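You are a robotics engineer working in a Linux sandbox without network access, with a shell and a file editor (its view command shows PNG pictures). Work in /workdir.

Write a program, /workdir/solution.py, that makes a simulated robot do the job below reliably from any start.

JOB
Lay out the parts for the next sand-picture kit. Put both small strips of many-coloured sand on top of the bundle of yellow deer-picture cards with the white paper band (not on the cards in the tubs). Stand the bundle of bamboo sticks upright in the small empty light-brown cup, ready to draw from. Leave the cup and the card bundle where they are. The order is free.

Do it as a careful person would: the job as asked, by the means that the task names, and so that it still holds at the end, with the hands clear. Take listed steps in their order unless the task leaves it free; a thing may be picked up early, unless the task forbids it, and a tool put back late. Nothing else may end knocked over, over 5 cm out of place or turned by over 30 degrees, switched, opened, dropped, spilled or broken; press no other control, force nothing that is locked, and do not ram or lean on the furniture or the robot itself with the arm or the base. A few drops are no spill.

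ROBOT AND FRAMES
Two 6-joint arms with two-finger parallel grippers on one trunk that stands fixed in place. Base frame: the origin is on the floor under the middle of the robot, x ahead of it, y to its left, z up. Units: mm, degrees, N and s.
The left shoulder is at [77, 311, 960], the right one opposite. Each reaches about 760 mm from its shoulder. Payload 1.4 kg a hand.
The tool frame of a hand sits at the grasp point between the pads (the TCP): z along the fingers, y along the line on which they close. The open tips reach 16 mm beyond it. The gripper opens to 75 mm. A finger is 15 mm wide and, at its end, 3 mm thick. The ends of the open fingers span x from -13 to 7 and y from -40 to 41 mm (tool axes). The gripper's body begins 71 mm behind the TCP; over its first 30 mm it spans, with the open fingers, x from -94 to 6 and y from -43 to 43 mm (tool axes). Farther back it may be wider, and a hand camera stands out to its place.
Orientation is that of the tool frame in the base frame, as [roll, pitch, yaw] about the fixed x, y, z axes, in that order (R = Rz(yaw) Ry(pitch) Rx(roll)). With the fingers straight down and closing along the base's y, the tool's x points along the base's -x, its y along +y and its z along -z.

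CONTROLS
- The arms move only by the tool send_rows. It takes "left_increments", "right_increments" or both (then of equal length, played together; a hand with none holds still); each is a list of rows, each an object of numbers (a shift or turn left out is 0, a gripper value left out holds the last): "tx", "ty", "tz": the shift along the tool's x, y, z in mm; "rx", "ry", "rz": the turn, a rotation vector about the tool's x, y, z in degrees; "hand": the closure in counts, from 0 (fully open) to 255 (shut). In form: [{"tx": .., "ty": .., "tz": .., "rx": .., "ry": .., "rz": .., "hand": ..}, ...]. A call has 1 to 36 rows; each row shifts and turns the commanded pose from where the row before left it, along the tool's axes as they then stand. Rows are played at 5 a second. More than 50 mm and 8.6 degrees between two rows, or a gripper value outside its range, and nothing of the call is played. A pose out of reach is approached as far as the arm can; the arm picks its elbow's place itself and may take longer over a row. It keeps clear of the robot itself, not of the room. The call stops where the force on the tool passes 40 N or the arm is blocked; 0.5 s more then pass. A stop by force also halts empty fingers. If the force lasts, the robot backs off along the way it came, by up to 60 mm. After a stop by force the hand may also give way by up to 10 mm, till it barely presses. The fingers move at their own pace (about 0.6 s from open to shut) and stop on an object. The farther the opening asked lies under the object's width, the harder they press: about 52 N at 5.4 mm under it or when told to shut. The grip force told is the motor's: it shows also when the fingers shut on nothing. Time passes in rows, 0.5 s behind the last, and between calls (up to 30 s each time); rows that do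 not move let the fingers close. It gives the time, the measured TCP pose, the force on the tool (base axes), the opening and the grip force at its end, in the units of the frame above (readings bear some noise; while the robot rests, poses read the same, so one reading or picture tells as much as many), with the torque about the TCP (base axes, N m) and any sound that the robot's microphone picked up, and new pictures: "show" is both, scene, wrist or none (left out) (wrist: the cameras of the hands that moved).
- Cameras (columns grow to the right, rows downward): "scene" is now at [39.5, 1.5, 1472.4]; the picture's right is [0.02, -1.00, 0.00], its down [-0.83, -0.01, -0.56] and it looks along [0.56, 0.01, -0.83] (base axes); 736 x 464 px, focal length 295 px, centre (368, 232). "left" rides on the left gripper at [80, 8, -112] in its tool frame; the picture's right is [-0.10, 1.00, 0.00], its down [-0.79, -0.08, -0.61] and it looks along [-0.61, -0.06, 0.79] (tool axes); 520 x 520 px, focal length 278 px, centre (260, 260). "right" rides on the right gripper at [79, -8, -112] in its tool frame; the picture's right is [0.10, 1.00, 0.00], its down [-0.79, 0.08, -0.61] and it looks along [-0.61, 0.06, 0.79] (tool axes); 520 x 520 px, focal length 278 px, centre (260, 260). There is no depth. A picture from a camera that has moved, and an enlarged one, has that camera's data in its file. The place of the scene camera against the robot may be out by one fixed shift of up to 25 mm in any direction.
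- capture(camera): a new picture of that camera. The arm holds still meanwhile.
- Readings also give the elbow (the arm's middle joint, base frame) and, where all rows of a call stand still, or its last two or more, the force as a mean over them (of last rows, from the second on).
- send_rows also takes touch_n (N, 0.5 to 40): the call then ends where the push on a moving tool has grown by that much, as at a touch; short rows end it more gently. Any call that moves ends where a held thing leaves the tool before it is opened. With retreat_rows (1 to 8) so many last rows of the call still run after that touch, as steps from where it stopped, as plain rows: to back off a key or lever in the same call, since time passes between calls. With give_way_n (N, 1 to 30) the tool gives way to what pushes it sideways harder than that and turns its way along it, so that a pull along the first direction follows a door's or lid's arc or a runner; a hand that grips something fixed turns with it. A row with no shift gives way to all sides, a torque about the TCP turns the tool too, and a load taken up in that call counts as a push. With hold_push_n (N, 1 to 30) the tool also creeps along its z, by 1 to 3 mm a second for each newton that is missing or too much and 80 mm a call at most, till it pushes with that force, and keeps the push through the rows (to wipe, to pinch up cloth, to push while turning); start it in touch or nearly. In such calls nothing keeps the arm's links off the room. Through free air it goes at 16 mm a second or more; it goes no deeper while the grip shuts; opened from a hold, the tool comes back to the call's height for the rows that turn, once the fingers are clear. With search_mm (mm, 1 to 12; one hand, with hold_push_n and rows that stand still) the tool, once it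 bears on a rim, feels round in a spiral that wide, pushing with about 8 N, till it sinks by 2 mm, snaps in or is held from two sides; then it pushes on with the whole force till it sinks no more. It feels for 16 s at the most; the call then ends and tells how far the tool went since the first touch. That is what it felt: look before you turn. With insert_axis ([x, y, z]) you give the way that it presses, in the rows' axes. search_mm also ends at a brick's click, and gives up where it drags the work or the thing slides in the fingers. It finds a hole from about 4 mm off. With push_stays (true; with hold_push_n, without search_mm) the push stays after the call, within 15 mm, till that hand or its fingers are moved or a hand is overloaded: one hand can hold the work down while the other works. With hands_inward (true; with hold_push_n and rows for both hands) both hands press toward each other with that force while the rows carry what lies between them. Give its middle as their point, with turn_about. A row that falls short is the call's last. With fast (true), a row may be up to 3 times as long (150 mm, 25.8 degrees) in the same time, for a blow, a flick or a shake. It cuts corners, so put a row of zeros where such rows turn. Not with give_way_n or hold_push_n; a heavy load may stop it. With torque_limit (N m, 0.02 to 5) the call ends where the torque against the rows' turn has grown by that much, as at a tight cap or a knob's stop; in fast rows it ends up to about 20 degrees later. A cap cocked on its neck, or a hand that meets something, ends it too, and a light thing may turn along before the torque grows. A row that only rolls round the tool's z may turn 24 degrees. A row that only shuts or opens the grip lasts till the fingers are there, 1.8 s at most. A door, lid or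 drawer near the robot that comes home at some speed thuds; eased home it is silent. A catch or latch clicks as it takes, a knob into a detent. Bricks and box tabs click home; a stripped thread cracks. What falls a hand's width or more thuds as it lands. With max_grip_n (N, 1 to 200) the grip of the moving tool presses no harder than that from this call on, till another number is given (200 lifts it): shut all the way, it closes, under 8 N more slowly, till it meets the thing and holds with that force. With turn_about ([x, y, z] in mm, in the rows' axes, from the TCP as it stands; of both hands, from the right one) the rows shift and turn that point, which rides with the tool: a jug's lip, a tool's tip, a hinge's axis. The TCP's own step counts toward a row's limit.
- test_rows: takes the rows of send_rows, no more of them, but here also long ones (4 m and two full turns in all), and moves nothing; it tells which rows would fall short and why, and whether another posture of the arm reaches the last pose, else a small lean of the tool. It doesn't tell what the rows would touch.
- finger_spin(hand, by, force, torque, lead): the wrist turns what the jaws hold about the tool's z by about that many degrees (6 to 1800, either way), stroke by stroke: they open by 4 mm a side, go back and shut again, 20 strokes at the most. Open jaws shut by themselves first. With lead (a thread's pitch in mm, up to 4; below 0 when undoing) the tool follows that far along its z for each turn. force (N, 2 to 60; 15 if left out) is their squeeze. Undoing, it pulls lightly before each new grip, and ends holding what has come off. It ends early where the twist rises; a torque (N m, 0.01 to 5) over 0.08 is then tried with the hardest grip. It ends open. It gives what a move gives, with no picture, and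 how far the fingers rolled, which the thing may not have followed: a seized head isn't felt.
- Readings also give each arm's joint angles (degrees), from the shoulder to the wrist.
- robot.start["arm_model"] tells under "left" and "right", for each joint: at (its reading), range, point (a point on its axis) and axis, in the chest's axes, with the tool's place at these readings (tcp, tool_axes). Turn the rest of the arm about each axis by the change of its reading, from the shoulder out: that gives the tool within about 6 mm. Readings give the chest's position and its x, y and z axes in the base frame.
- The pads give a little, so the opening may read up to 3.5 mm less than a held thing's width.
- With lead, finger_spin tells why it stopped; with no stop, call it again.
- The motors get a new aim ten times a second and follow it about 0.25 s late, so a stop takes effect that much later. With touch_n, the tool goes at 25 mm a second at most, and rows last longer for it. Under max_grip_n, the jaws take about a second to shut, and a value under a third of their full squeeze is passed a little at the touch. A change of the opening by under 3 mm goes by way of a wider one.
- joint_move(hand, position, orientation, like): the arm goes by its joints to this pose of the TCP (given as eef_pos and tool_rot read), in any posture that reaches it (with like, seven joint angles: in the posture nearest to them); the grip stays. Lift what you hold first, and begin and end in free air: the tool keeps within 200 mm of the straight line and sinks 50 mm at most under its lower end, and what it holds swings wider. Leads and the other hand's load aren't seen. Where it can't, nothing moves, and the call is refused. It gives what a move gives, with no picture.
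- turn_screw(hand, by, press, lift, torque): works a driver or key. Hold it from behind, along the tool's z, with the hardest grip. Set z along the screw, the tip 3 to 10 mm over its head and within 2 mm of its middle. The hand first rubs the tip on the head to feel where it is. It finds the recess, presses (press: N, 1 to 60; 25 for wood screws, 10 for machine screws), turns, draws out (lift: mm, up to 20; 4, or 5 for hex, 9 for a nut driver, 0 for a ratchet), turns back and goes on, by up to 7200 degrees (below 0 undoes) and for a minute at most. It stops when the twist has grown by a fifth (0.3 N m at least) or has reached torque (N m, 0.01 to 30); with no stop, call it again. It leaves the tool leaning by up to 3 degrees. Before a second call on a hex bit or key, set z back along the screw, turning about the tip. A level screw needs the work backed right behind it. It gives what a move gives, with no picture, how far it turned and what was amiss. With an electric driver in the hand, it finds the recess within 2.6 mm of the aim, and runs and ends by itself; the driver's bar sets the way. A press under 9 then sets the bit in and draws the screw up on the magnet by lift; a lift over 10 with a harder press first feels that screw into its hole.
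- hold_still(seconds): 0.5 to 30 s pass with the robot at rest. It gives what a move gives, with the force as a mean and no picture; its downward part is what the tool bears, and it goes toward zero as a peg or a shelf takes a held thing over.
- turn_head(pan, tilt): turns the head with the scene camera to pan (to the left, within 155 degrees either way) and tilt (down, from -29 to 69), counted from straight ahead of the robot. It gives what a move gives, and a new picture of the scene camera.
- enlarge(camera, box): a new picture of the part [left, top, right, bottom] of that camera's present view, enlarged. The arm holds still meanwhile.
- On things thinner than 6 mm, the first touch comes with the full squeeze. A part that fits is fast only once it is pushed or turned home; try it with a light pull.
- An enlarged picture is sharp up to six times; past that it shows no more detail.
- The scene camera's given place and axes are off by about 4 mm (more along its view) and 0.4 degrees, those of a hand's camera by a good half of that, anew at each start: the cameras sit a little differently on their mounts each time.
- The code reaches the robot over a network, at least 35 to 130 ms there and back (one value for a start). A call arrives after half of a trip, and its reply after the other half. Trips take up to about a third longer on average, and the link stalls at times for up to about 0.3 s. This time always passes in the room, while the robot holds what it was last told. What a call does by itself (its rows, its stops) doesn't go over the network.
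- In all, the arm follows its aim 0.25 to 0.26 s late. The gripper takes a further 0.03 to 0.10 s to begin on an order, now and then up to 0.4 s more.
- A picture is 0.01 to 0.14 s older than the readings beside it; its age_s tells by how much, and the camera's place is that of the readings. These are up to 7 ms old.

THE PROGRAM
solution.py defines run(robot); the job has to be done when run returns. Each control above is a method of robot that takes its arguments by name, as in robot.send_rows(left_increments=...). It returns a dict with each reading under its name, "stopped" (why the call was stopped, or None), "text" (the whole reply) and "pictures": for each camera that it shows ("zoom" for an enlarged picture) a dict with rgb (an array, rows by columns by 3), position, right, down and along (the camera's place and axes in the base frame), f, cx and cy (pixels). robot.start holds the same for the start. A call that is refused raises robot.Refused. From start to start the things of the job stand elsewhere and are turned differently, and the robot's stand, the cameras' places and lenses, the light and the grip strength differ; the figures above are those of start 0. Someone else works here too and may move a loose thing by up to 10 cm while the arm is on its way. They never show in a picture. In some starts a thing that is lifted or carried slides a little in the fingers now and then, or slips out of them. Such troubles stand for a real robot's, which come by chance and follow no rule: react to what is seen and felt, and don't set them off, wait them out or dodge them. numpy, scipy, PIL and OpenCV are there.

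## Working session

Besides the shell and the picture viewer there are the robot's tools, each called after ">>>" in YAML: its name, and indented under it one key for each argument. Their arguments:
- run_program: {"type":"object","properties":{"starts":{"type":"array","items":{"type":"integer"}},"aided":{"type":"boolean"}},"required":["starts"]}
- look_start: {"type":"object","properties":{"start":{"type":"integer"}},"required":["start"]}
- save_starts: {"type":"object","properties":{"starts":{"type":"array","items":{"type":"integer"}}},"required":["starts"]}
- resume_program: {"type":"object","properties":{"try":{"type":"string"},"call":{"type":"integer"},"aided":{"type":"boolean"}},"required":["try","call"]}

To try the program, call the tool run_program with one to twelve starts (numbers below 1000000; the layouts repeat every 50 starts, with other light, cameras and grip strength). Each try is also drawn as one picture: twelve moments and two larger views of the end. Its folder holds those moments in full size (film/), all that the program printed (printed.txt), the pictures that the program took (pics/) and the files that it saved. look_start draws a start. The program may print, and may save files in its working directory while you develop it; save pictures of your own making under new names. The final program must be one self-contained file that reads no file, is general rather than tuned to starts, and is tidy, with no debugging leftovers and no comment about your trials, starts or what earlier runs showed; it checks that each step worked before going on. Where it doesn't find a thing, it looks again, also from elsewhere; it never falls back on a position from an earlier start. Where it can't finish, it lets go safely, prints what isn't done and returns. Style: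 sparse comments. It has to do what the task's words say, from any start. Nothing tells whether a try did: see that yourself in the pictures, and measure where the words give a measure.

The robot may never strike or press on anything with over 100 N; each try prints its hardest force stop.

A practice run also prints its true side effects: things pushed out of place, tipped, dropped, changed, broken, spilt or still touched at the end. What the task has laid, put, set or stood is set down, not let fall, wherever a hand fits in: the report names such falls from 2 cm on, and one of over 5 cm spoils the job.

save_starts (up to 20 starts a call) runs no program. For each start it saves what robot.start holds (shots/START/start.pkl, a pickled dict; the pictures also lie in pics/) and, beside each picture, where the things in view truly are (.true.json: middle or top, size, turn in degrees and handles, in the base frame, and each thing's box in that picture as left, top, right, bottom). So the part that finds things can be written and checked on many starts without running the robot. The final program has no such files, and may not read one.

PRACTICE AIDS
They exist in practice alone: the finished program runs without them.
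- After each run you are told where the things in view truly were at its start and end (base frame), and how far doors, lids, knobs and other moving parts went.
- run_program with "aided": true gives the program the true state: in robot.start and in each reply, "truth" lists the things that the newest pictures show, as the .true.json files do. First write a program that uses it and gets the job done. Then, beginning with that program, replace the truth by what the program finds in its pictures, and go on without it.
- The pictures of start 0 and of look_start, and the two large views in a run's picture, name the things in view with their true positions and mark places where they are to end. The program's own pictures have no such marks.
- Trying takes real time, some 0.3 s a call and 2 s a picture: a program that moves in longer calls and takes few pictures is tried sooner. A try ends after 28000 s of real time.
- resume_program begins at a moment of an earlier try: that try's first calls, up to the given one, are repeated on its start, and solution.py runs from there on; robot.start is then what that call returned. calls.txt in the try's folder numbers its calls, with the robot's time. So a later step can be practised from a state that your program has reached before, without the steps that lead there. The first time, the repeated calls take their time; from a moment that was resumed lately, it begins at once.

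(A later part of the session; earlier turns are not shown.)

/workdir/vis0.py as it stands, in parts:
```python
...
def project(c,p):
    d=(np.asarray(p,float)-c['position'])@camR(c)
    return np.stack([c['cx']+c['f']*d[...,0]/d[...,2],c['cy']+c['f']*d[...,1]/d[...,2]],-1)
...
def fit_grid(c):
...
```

>>> run_program:
  starts: [1,2,5,7,9,10,11,15,17,20,24,26]
  aided: true

```text
start 1: the program crashed; ended at 0 s after 1 calls; force stops 0; side effects: none; picture: runs/007_start1/film.png
truly, at the start (base frame, mm): sand strip middle [291.0, 474.0, 763.0], turned 8.0 degrees; card bundle middle [201.0, 279.0, 770.0], turned 17.0 degrees; sand strip middle [343.0, 374.0, 763.0], turned 36.0 degrees; stick bundle middle [363.0, 35.0, 792.0], turned 89.0 degrees; stick cup top [442.0, 162.0, 764.0], turned 27.0 degrees; stick cup middle [442.0, 162.0, 784.0], turned 27.0 degrees
truly, at the end (base frame, mm): sand strip middle [291.0, 474.0, 763.0], turned 8.0 degrees; card bundle middle [201.0, 279.0, 770.0], turned 17.0 degrees; sand strip middle [343.0, 374.0, 763.0], turned 36.0 degrees; stick bundle middle [363.0, 35.0, 792.0], turned 89.0 degrees; stick cup top [442.0, 162.0, 764.0], turned 27.0 degrees; stick cup middle [442.0, 162.0, 784.0], turned 27.0 degrees
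Traceback (most recent call last):
  File "solution.py", line 49, in run
    rep=robot.send_rows(**rows); LOG.append(('park',rep))
Refused: row 1 steps farther than a row can; nothing moved

start 2: the program ran to its end; ended at 7 s after 6 calls; force stops 0; side effects: none; picture: runs/007_start2/film.png
truly, at the start (base frame, mm): sand strip middle [467.0, 140.0, 763.0], turned 112.0 degrees; card bundle middle [443.0, -87.0, 770.0], turned 12.0 degrees; sand strip middle [568.0, -22.0, 763.0], turned 55.0 degrees; stick bundle middle [389.0, -360.0, 792.0], turned 161.0 degrees; stick cup top [347.0, -202.0, 764.0], turned -162.0 degrees; stick cup middle [347.0, -202.0, 784.0], turned -162.0 degrees; green mat middle [548.0, 436.0, 761.0]; small usb plug middle [396.0, 727.0, 763.0], turned -30.0 degrees
truly, at the end (base frame, mm): sand strip middle [467.0, 140.0, 763.0], turned 112.0 degrees; card bundle middle [443.0, -87.0, 770.0], turned 12.0 degrees; sand strip middle [568.0, -22.0, 763.0], turned 55.0 degrees; stick bundle middle [389.0, -360.0, 792.0], turned 161.0 degrees; stick cup top [347.0, -202.0, 764.0], turned -162.0 degrees

start 5: the program ran to its end; ended at 7 s after 6 calls; force stops 0; side effects: none; picture: runs/007_start5/film.png
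truly, at the start (base frame, mm): sand strip middle [223.0, 544.0, 763.0], turned 25.0 degrees; card bundle middle [161.0, 431.0, 770.0], turned -21.0 degrees; sand strip middle [320.0, 424.0, 763.0], turned 76.0 degrees; stick bundle middle [469.0, -26.0, 792.0], turned 75.0 degrees; stick cup top [260.0, 206.0, 764.0], turned -170.0 degrees; stick cup middle [260.0, 206.0, 784.0], turned -170.0 degrees; top stock drawer middle [467.0, 226.0, 614.0], slid to 0.0 (shut 0.0, open 475.0)
truly, at the end (base frame, mm): sand strip middle [223.0, 544.0, 763.0], turned 25.0 degrees; card bundle middle [161.0, 431.0, 770.0], turned -21.0 degrees; sand strip middle [320.0, 424.0, 763.0], turned 76.0 degrees; stick bundle middle [469.0, -26.0, 792.0], turned 75.0 degrees; stick cup top [260.0, 206.0, 764.0], turned -170.0 degrees; green mat middle [114.0, 731.0, 761.0]
truly, parts that move: top stock drawer slides from 0 (shut) to 475 (open) mm: 0 at the start, 0 to 0 on the way, 0 at the end

start 7: the program ran to its end; ended at 6 s after 6 calls; force stops 0; side effects: none; picture: runs/007_start7/film.png
truly, at the start (base frame, mm): sand strip middle [669.0, 97.0, 763.0], turned 150.0 degrees; card bundle middle [410.0, 42.0, 770.0], turned 159.0 degrees; sand strip middle [519.0, -7.0, 763.0], turned -1.0 degrees; stick bundle middle [441.0, -228.0, 792.0], turned 65.0 degrees; stick cup top [499.0, -122.0, 764.0], turned 19.0 degrees; stick cup middle [499.0, -122.0, 784.0], turned 19.0 degrees; top stock drawer middle [490.0, -170.0, 614.0], slid to 0.0 (shut 0.0, open 475.0)
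truly, at the end (base frame, mm): sand strip middle [669.0, 97.0, 763.0], turned 150.0 degrees; card bundle middle [410.0, 42.0, 770.0], turned 159.0 degrees; sand strip middle [519.0, -7.0, 763.0], turned -1.0 degrees; stick bundle middle [441.0, -228.0, 792.0], turned 65.0 degrees; stick cup top [499.0, -122.0, 764.0], turned 19.0 degrees
truly, parts that move: top stock drawer slides from 0 (shut) to 475 (open) mm: 0 at the start, 0 to 0 on the way, 0 at the end

start 9: the program ran to its end; ended at 6 s after 6 calls; force stops 0; side effects: none; picture: runs/007_start9/film.png
truly, at the start (base frame, mm): sand strip middle [460.0, 211.0, 763.0], turned 177.0 degrees; card bundle middle [277.0, 24.0, 770.0], turned -88.0 degrees; sand strip middle [469.0, -50.0, 763.0], turned 47.0 degrees; stick bundle middle [366.0, -277.0, 792.0], turned -92.0 degrees; stick cup top [339.0, -121.0, 764.0], turned -96.0 degrees; stick cup middle [339.0, -121.0, 784.0], turned -96.0 degrees; top stock drawer middle [440.0, -170.0, 614.0], slid to 0.0 (shut 0.0, open 475.0)
truly, at the end (base frame, mm): sand strip middle [460.0, 211.0, 763.0], turned 177.0 degrees; card bundle middle [277.0, 24.0, 770.0], turned -88.0 degrees; sand strip middle [469.0, -50.0, 763.0], turned 47.0 degrees; stick bundle middle [366.0, -277.0, 792.0], turned -92.0 degrees; stick cup top [339.0, -121.0, 764.0], turned -96.0 degrees; marker pen middle [333.0, -650.0, 769.0], turned -78.0 degrees
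truly, parts that move: top stock drawer slides from 0 (shut) to 475 (open) mm: 0 at the start, 0 to 0 on the way, 0 at the end

start 10: the program ran to its end; ended at 7 s after 6 calls; force stops 0; side effects: none; picture: runs/007_start10/film.png
truly, at the start (base frame, mm): sand strip middle [525.0, 253.0, 763.0], turned -102.0 degrees; card bundle middle [392.0, 94.0, 770.0], turned 140.0 degrees; sand strip middle [620.0, -49.0, 763.0], turned 10.0 degrees; stick bundle middle [334.0, -199.0, 792.0], turned -171.0 degrees; stick cup top [346.0, -93.0, 764.0], turned -109.0 degrees; stick cup middle [346.0, -93.0, 784.0], turned -109.0 degrees; green mat middle [548.0, 436.0, 761.0]; small usb plug middle [396.0, 727.0, 763.0], turned -30.0 degrees
truly, at the end (base frame, mm): sand strip middle [525.0, 253.0, 763.0], turned -102.0 degrees; card bundle middle [392.0, 94.0, 770.0], turned 140.0 degrees; sand strip middle [620.0, -49.0, 763.0], turned 10.0 degrees; stick bundle middle [334.0, -199.0, 792.0], turned -171.0 degrees; stick cup top [346.0, -93.0, 764.0], turned -109.0 degrees

start 11: the program ran to its end; ended at 7 s after 6 calls; force stops 0; side effects: none; picture: runs/007_start11/film.png
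truly, at the start (base frame, mm): sand strip middle [431.0, 290.0, 763.0], turned -90.0 degrees; card bundle middle [376.0, 141.0, 770.0], turned 65.0 degrees; sand strip middle [461.0, 140.0, 763.0], turned -90.0 degrees; stick bundle middle [385.0, -267.0, 792.0], turned -51.0 degrees; stick cup top [476.0, -9.0, 764.0], turned -96.0 degrees; stick cup middle [476.0, -9.0, 784.0], turned -96.0 degrees
truly, at the end (base frame, mm): sand strip middle [431.0, 290.0, 763.0], turned -90.0 degrees; card bundle middle [376.0, 141.0, 770.0], turned 65.0 degrees; sand strip middle [461.0, 140.0, 763.0], turned -90.0 degrees; stick bundle middle [385.0, -267.0, 792.0], turned -51.0 degrees; stick cup top [476.0, -9.0, 764.0], turned -96.0 degrees

start 15: the program ran to its end; ended at 6 s after 6 calls; force stops 0; side effects: none; picture: runs/007_start15/film.png
truly, at the start (base frame, mm): sand strip middle [644.0, 120.0, 763.0], turned 108.0 degrees; card bundle middle [351.0, 4.0, 770.0], turned -169.0 degrees; sand strip middle [595.0, -66.0, 763.0], turned -60.0 degrees; stick bundle middle [379.0, -489.0, 792.0], turned -135.0 degrees; stick cup top [420.0, -284.0, 764.0], turned -53.0 degrees; stick cup middle [420.0, -284.0, 784.0], turned -53.0 degrees; green mat middle [548.0, 436.0, 761.0]; small usb plug middle [396.0, 727.0, 763.0], turned -30.0 degrees
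truly, at the end (base frame, mm): sand strip middle [644.0, 120.0, 763.0], turned 108.0 degrees; card bundle middle [351.0, 4.0, 770.0], turned -169.0 degrees; sand strip middle [595.0, -66.0, 763.0], turned -60.0 degrees; stick bundle middle [379.0, -489.0, 792.0], turned -135.0 degrees; stick cup top [420.0, -284.0, 764.0], turned -53.0 degrees

start 17: the program ran to its end; ended at 7 s after 6 calls; force stops 0; side effects: none; picture: runs/007_start17/film.png
truly, at the start (base frame, mm): sand strip middle [625.0, 285.0, 763.0], turned 75.0 degrees; card bundle middle [399.0, 257.0, 770.0], turned 174.0 degrees; sand strip middle [674.0, 2.0, 763.0], turned -35.0 degrees; stick bundle middle [451.0, -321.0, 792.0], turned 30.0 degrees; stick cup top [509.0, -111.0, 764.0], turned -170.0 degrees; stick cup middle [509.0, -111.0, 784.0], turned -170.0 degrees
truly, at the end (base frame, mm): sand strip middle [625.0, 285.0, 763.0], turned 75.0 degrees; card bundle middle [399.0, 257.0, 770.0], turned 174.0 degrees; sand strip middle [674.0, 2.0, 763.0], turned -35.0 degrees; stick bundle middle [451.0, -321.0, 792.0], turned 30.0 degrees; stick cup top [509.0, -111.0, 764.0], turned -170.0 degrees

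start 20: the program ran to its end; ended at 6 s after 6 calls; force stops 0; side effects: none; picture: runs/007_start20/film.png
truly, at the start (base frame, mm): sand strip middle [684.0, 34.0, 763.0], turned 149.0 degrees; card bundle middle [344.0, -80.0, 770.0], turned 104.0 degrees; sand strip middle [515.0, -178.0, 763.0], turned -23.0 degrees; stick bundle middle [482.0, -323.0, 792.0], turned 148.0 degrees; stick cup top [443.0, -246.0, 764.0], turned 67.0 degrees; stick cup middle [443.0, -246.0, 784.0], turned 67.0 degrees; green mat middle [598.0, 436.0, 761.0]; top stock drawer middle [490.0, -170.0, 614.0], slid to 0.0 (shut 0.0, open 475.0); small usb plug middle [446.0, 727.0, 763.0], turned -30.0 degrees
truly, at the end (base frame, mm): sand strip middle [684.0, 34.0, 763.0], turned 149.0 degrees; card bundle middle [344.0, -80.0, 770.0], turned 104.0 degrees; sand strip middle [515.0, -178.0, 763.0], turned -23.0 degrees; stick bundle middle [482.0, -323.0, 792.0], turned 148.0 degrees; stick cup top [443.0, -246.0, 764.0], turned 67.0 degrees
truly, parts that move: top stock drawer slides from 0 (shut) to 475 (open) mm: 0 at the start, 0 to 0 on the way, 0 at the end

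start 24: the program ran to its end; ended at 6 s after 6 calls; force stops 0; side effects: none; picture: runs/007_start24/film.png
truly, at the start (base frame, mm): sand strip middle [338.0, 190.0, 763.0], turned -90.0 degrees; card bundle middle [274.0, 69.0, 770.0], turned 13.0 degrees; sand strip middle [462.0, 111.0, 763.0], turned -22.0 degrees; stick bundle middle [215.0, -228.0, 792.0], turned -136.0 degrees; stick cup top [327.0, -148.0, 764.0], turned -149.0 degrees; stick cup middle [327.0, -148.0, 784.0], turned -149.0 degrees
truly, at the end (base frame, mm): sand strip middle [338.0, 190.0, 763.0], turned -90.0 degrees; card bundle middle [274.0, 69.0, 770.0], turned 13.0 degrees; sand strip middle [462.0, 111.0, 763.0], turned -22.0 degrees; stick bundle middle [215.0, -228.0, 792.0], turned -136.0 degrees; stick cup top [327.0, -148.0, 764.0], turned -149.0 degrees; marker pen middle [333.0, -650.0, 769.0], turned -78.0 degrees

start 26: the program ran to its end; ended at 7 s after 6 calls; force stops 0; side effects: none; picture: runs/007_start26/film.png
truly, at the start (base frame, mm): sand strip middle [454.0, 239.0, 763.0], turned 29.0 degrees; card bundle middle [379.0, 33.0, 770.0], turned -62.0 degrees; sand strip middle [607.0, 155.0, 763.0], turned 83.0 degrees; stick bundle middle [539.0, -250.0, 792.0], turned 145.0 degrees; stick cup top [624.0, -140.0, 764.0], turned 21.0 degrees; green mat middle [362.0, 413.0, 761.0]; stick cup middle [624.0, -140.0, 784.0], turned 21.0 degrees
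truly, at the end (base frame, mm): sand strip middle [454.0, 239.0, 763.0], turned 29.0 degrees; card bundle middle [379.0, 33.0, 770.0], turned -62.0 degrees; sand strip middle [607.0, 155.0, 763.0], turned 83.0 degrees; stick bundle middle [539.0, -250.0, 792.0], turned 145.0 degrees; stick cup top [624.0, -140.0, 764.0], turned 21.0 degrees; usb lead middle [85.0, 627.0, 762.0]; large usb plug middle [-35.0, 749.0, 763.0], turned -45.0 degrees; green mat middle [362.0, 413.0, 761.0]
```

```bash
cd /workdir; cat > data.py <<'E'
import pickle,json,numpy as np,cv2,glob
def truth(s):
    seen={}
    for c in ['scene','left','right']:
        for t in json.load(open(f'/workdir/shots/{s%50}/pics/000_{c}.true.json'))['things']:
            if 'centre' in t and t['name'] in('sand strip','card bundle','stick bundle','stick cup'): seen[(t['name'],tuple(t['centre']))]=t
    return list(seen.values())
def mosaic(L):
    c=dict([r for t,r in L if t=='head'][0]['pictures']['scene'])
    z=[r['pictures']['zoom'] for t,r in L if t=='zoom']
    c.update(rgb=np.vstack([np.hstack([z[0]['rgb'],z[1]['rgb']]),np.hstack([z[2]['rgb'],z[3]['rgb']])]),f=z[0]['f'],cx=z[0]['cx'],cy=z[0]['cy'])
    return c
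S=[2,5,7,9,10,11,15,17,20,24,26]
def load(s): return pickle.load(open(f'/workdir/runs/007_start{s}/log.pkl','rb'))
E
cat > t4.py <<'E'
from data import *
from vis0 import *
np.set_printoptions(precision=2,suppress=True,linewidth=200)
for s in S:
    L=load(s); c=mosaic(L); w=[r for t,r in L if t=='head'][0]['pictures']['scene']
    g,a,b,m=fit_grid(w); print(s,w['f'],c['f'],c['cx'],[round(r['pictures']['zoom']['cx']) for t,r in L if t=='zoom'],np.degrees(g[[0,5,6]]),g[[1,3]],a,b,round(m,2))
    cv2.imwrite(f'v/mos{s}.png',c['rgb'][...,::-1])
a=cv2.imread('v/mos5.png')[100:800]; b=cv2.imread('v/mos9.png')[100:800]
cv2.imwrite('v/m.png',np.vstack([a,b]))
E
python3 t4.py
```

```text
2 316.3 632.5 736.0 [736, 0, 736, 0] [-0.14  0.03  0.17] [227.61 238.02] 1657 2008 0.28
5 339.1 678.3 736.0 [736, 0, 736, 0] [-45.11  -0.1    0.03] [237.34 227.92] 1561 3010 0.85
7 315.5 630.9 736.0 [736, 0, 736, 0] [ 0.19 -0.3   0.05] [227.52 236.93] 1520 1980 0.3
9 352.0 704.0 736.0 [736, 0, 736, 0] [ 0.16 -0.2  -0.09] [226.94 235.65] 1853 2265 0.19
10 295.4 590.7 736.0 [736, 0, 736, 0] [ 0.2  -0.13 -0.2 ] [227.81 238.39] 1415 1847 0.36
11 282.6 565.2 736.0 [736, 0, 736, 0] [-0.12  0.08 -0.1 ] [226.84 237.19] 1276 1913 0.42
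15 288.2 576.4 736.0 [736, 0, 736, 0] [-0.42  0.14 -0.15] [227.52 237.52] 1367 1719 0.38
17 352.9 705.8 736.0 [736, 0, 736, 0] [-0.28 -0.04  0.16] [228.22 237.81] 1451 2161 0.44
20 277.3 554.6 736.0 [736, 0, 736, 0] [ 0.01  0.32 -0.02] [228.54 238.8 ] 1231 1698 0.44
24 304.1 608.3 736.0 [736, 0, 736, 0] [-0.08  0.13 -0.25] [226.44 235.32] 1535 1963 0.21
26 299.9 599.8 736.0 [736, 0, 736, 0] [-44.83   1.02  -0.46] [241.54 228.93] 1273 2344 1.19
```

View /workdir/v/m.png

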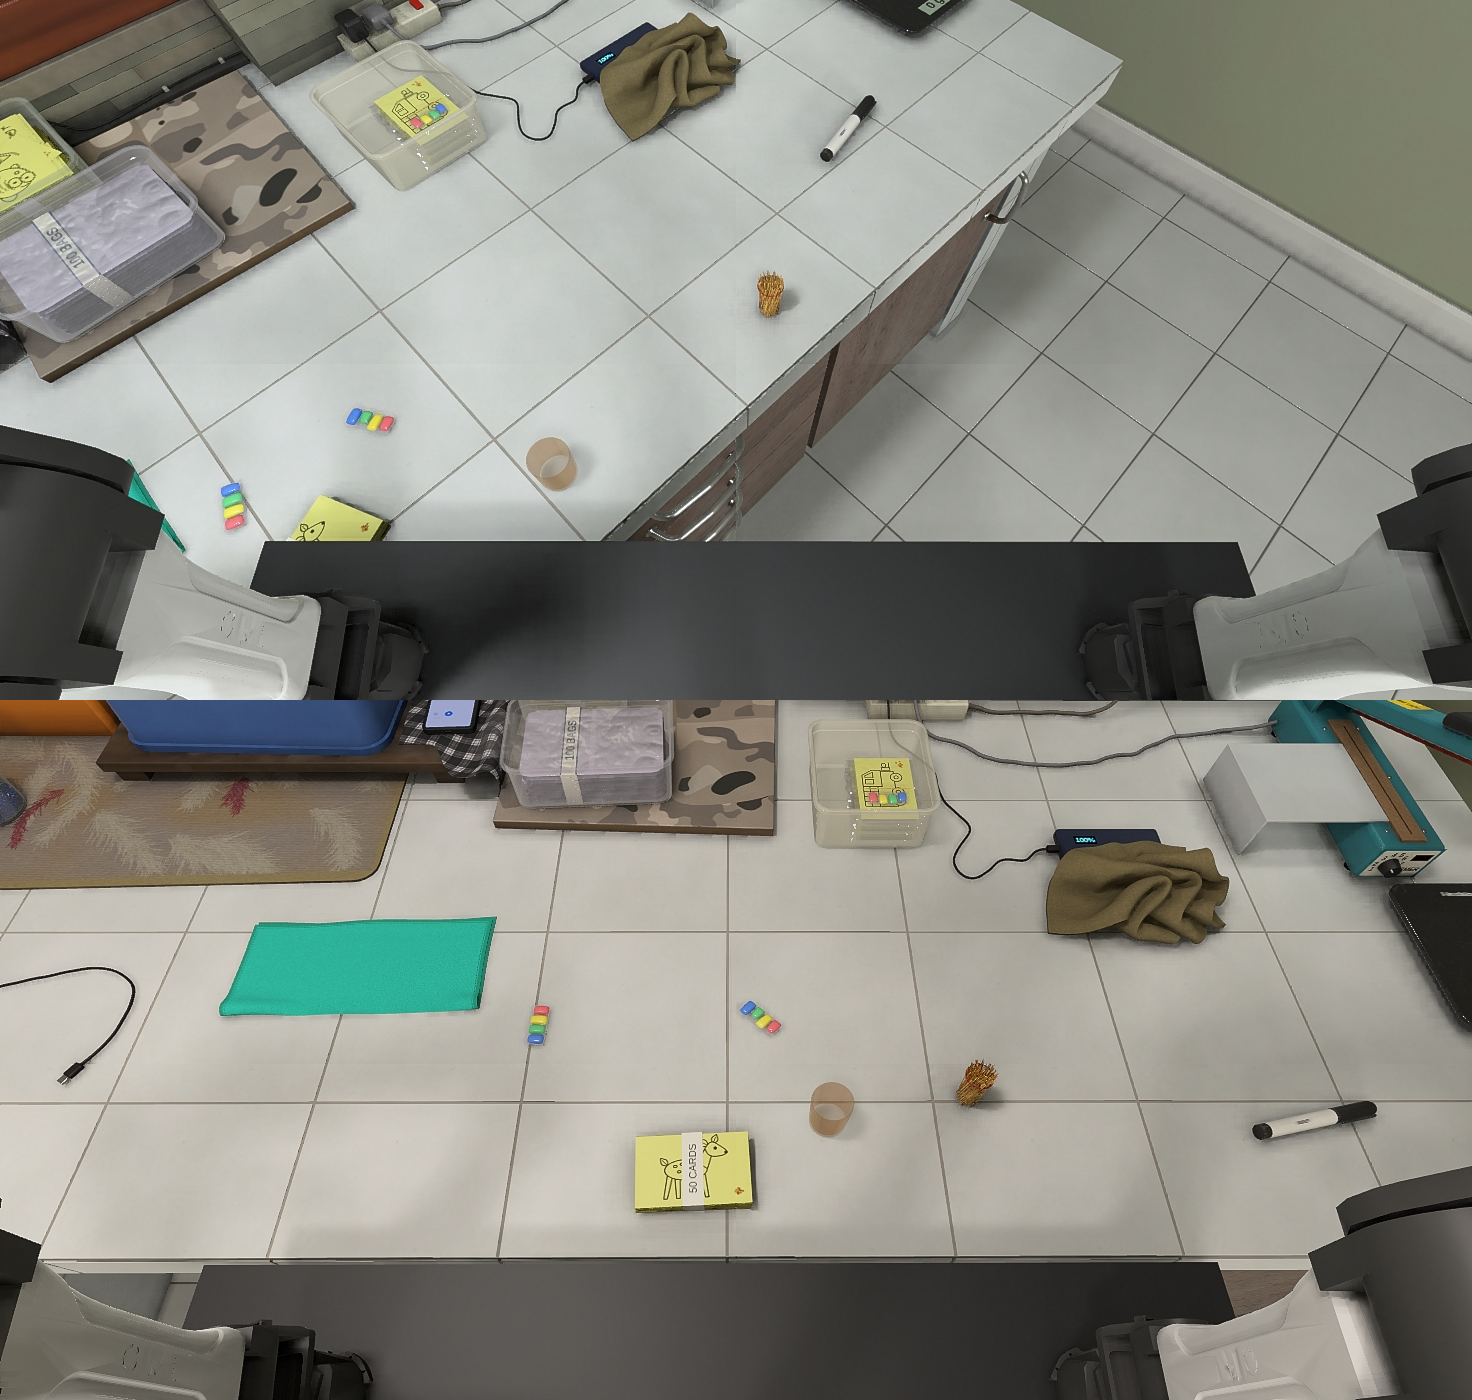

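```bash
cd /workdir; cat > t5.py <<'E'
from data import *
from vis0 import *
np.set_printoptions(precision=2,suppress=True,linewidth=200)
def wb(rgb):
    x=cv2.GaussianBlur(rgb,(0,0),0.8).astype(np.float32); s=x[::4,::4].reshape(-1,3)
    k=(s.min(1)>90)&(s.max(1)<250)&(s.max(1)-s.min(1)<0.2*s.max(1))
    w=np.median(s[k]/s[k].mean(1,keepdims=True),0)
    return x/w/255,w,np.median(s[k])
crops=[]
for s in S:
    c=mosaic(load(s)); x,w,m=wb(c['rgb']); hsv=cv2.cvtColor(x.astype(np.float32),cv2.COLOR_RGB2HSV)
    print(s,w,m,end=' | ')
    col=[]
    for t in sorted(truth(s),key=lambda t:t['name']):
        u,v=project(c,t['centre']).astype(int)
        col.append(cv2.resize(c['rgb'][v-40:v+40,u-40:u+40],(140,140),interpolation=cv2.INTER_CUBIC))
        if t['name']!='sand strip':
            r=25 if t['name'][0]=='c' else 22
            p=hsv[v-r:v+r,u-r:u+r].reshape(-1,3); p=p[p[:,1]>0.1]
            print(t['name'][-3:],np.percentile(p[:,0],[10,50,90]).round(),np.percentile(p[:,1],[10,50,90]),end=' ')
    print(); crops.append(np.vstack(col))
cv2.imwrite('v/m.png',np.hstack(crops)[...,::-1])
E
python3 t5.py
```

```text
2 [1.01 1.02 0.97] 198.0 | dle [56. 58. 59.] [0.25 0.38 0.42] dle [27. 34. 36.] [0.27 0.58 0.65] cup [29. 30. 32.] [0.16 0.25 0.33] 
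5 [1.   1.02 0.98] 160.0 | dle [ 79.  79. 100.] [0.11 0.12 0.12] dle [28. 34. 36.] [0.32 0.59 0.66] cup [26. 28. 30.] [0.11 0.21 0.31] 
7 [0.96 1.   1.03] 184.0 | dle [57. 59. 60.] [0.23 0.38 0.4 ] dle [27. 32. 35.] [0.19 0.55 0.64] cup [26. 28. 29.] [0.16 0.23 0.35] 
9 [1.03 1.01 0.95] 173.0 | dle [58. 60. 60.] [0.34 0.38 0.4 ] dle [27. 32. 34.] [0.14 0.59 0.72] cup [28. 29. 31.] [0.14 0.26 0.34] 
10 [1.   1.01 0.98] 199.0 | dle [56. 57. 58.] [0.25 0.28 0.32] dle [26. 32. 35.] [0.24 0.58 0.68] cup [27. 28. 29.] [0.14 0.24 0.32] 
11 [1.01 1.01 0.98] 186.0 | dle [58. 59. 60.] [0.22 0.35 0.37] dle [25. 32. 34.] [0.26 0.59 0.67] cup [26. 27. 30.] [0.14 0.22 0.29] 
15 [1.01 1.01 0.98] 194.0 | dle [58. 59. 60.] [0.25 0.37 0.39] dle [27. 32. 34.] [0.25 0.6  0.68] cup [28. 30. 31.] [0.17 0.25 0.3 ] 
17 [1.01 1.02 0.97] 165.0 | dle [57. 59. 59.] [0.23 0.39 0.39] dle [27. 33. 35.] [0.23 0.61 0.68] cup [27. 28. 30.] [0.18 0.29 0.38] 
20 [0.98 1.02 1.  ] 174.0 | dle [56. 59. 60.] [0.23 0.38 0.41] dle [26. 32. 35.] [0.22 0.59 0.68] cup [27. 29. 31.] [0.18 0.26 0.37] 
24 [0.98 1.02 1.  ] 194.0 | dle [51. 54. 55.] [0.23 0.36 0.38] dle [25. 32. 35.] [0.16 0.6  0.7 ] cup [28. 29. 32.] [0.13 0.25 0.35] 
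26 [1.04 1.   0.97] 175.0 | dle [63. 65. 66.] [0.27 0.33 0.36] dle [28. 34. 36.] [0.21 0.56 0.62] cup [27. 29. 30.] [0.2  0.26 0.34] 
```

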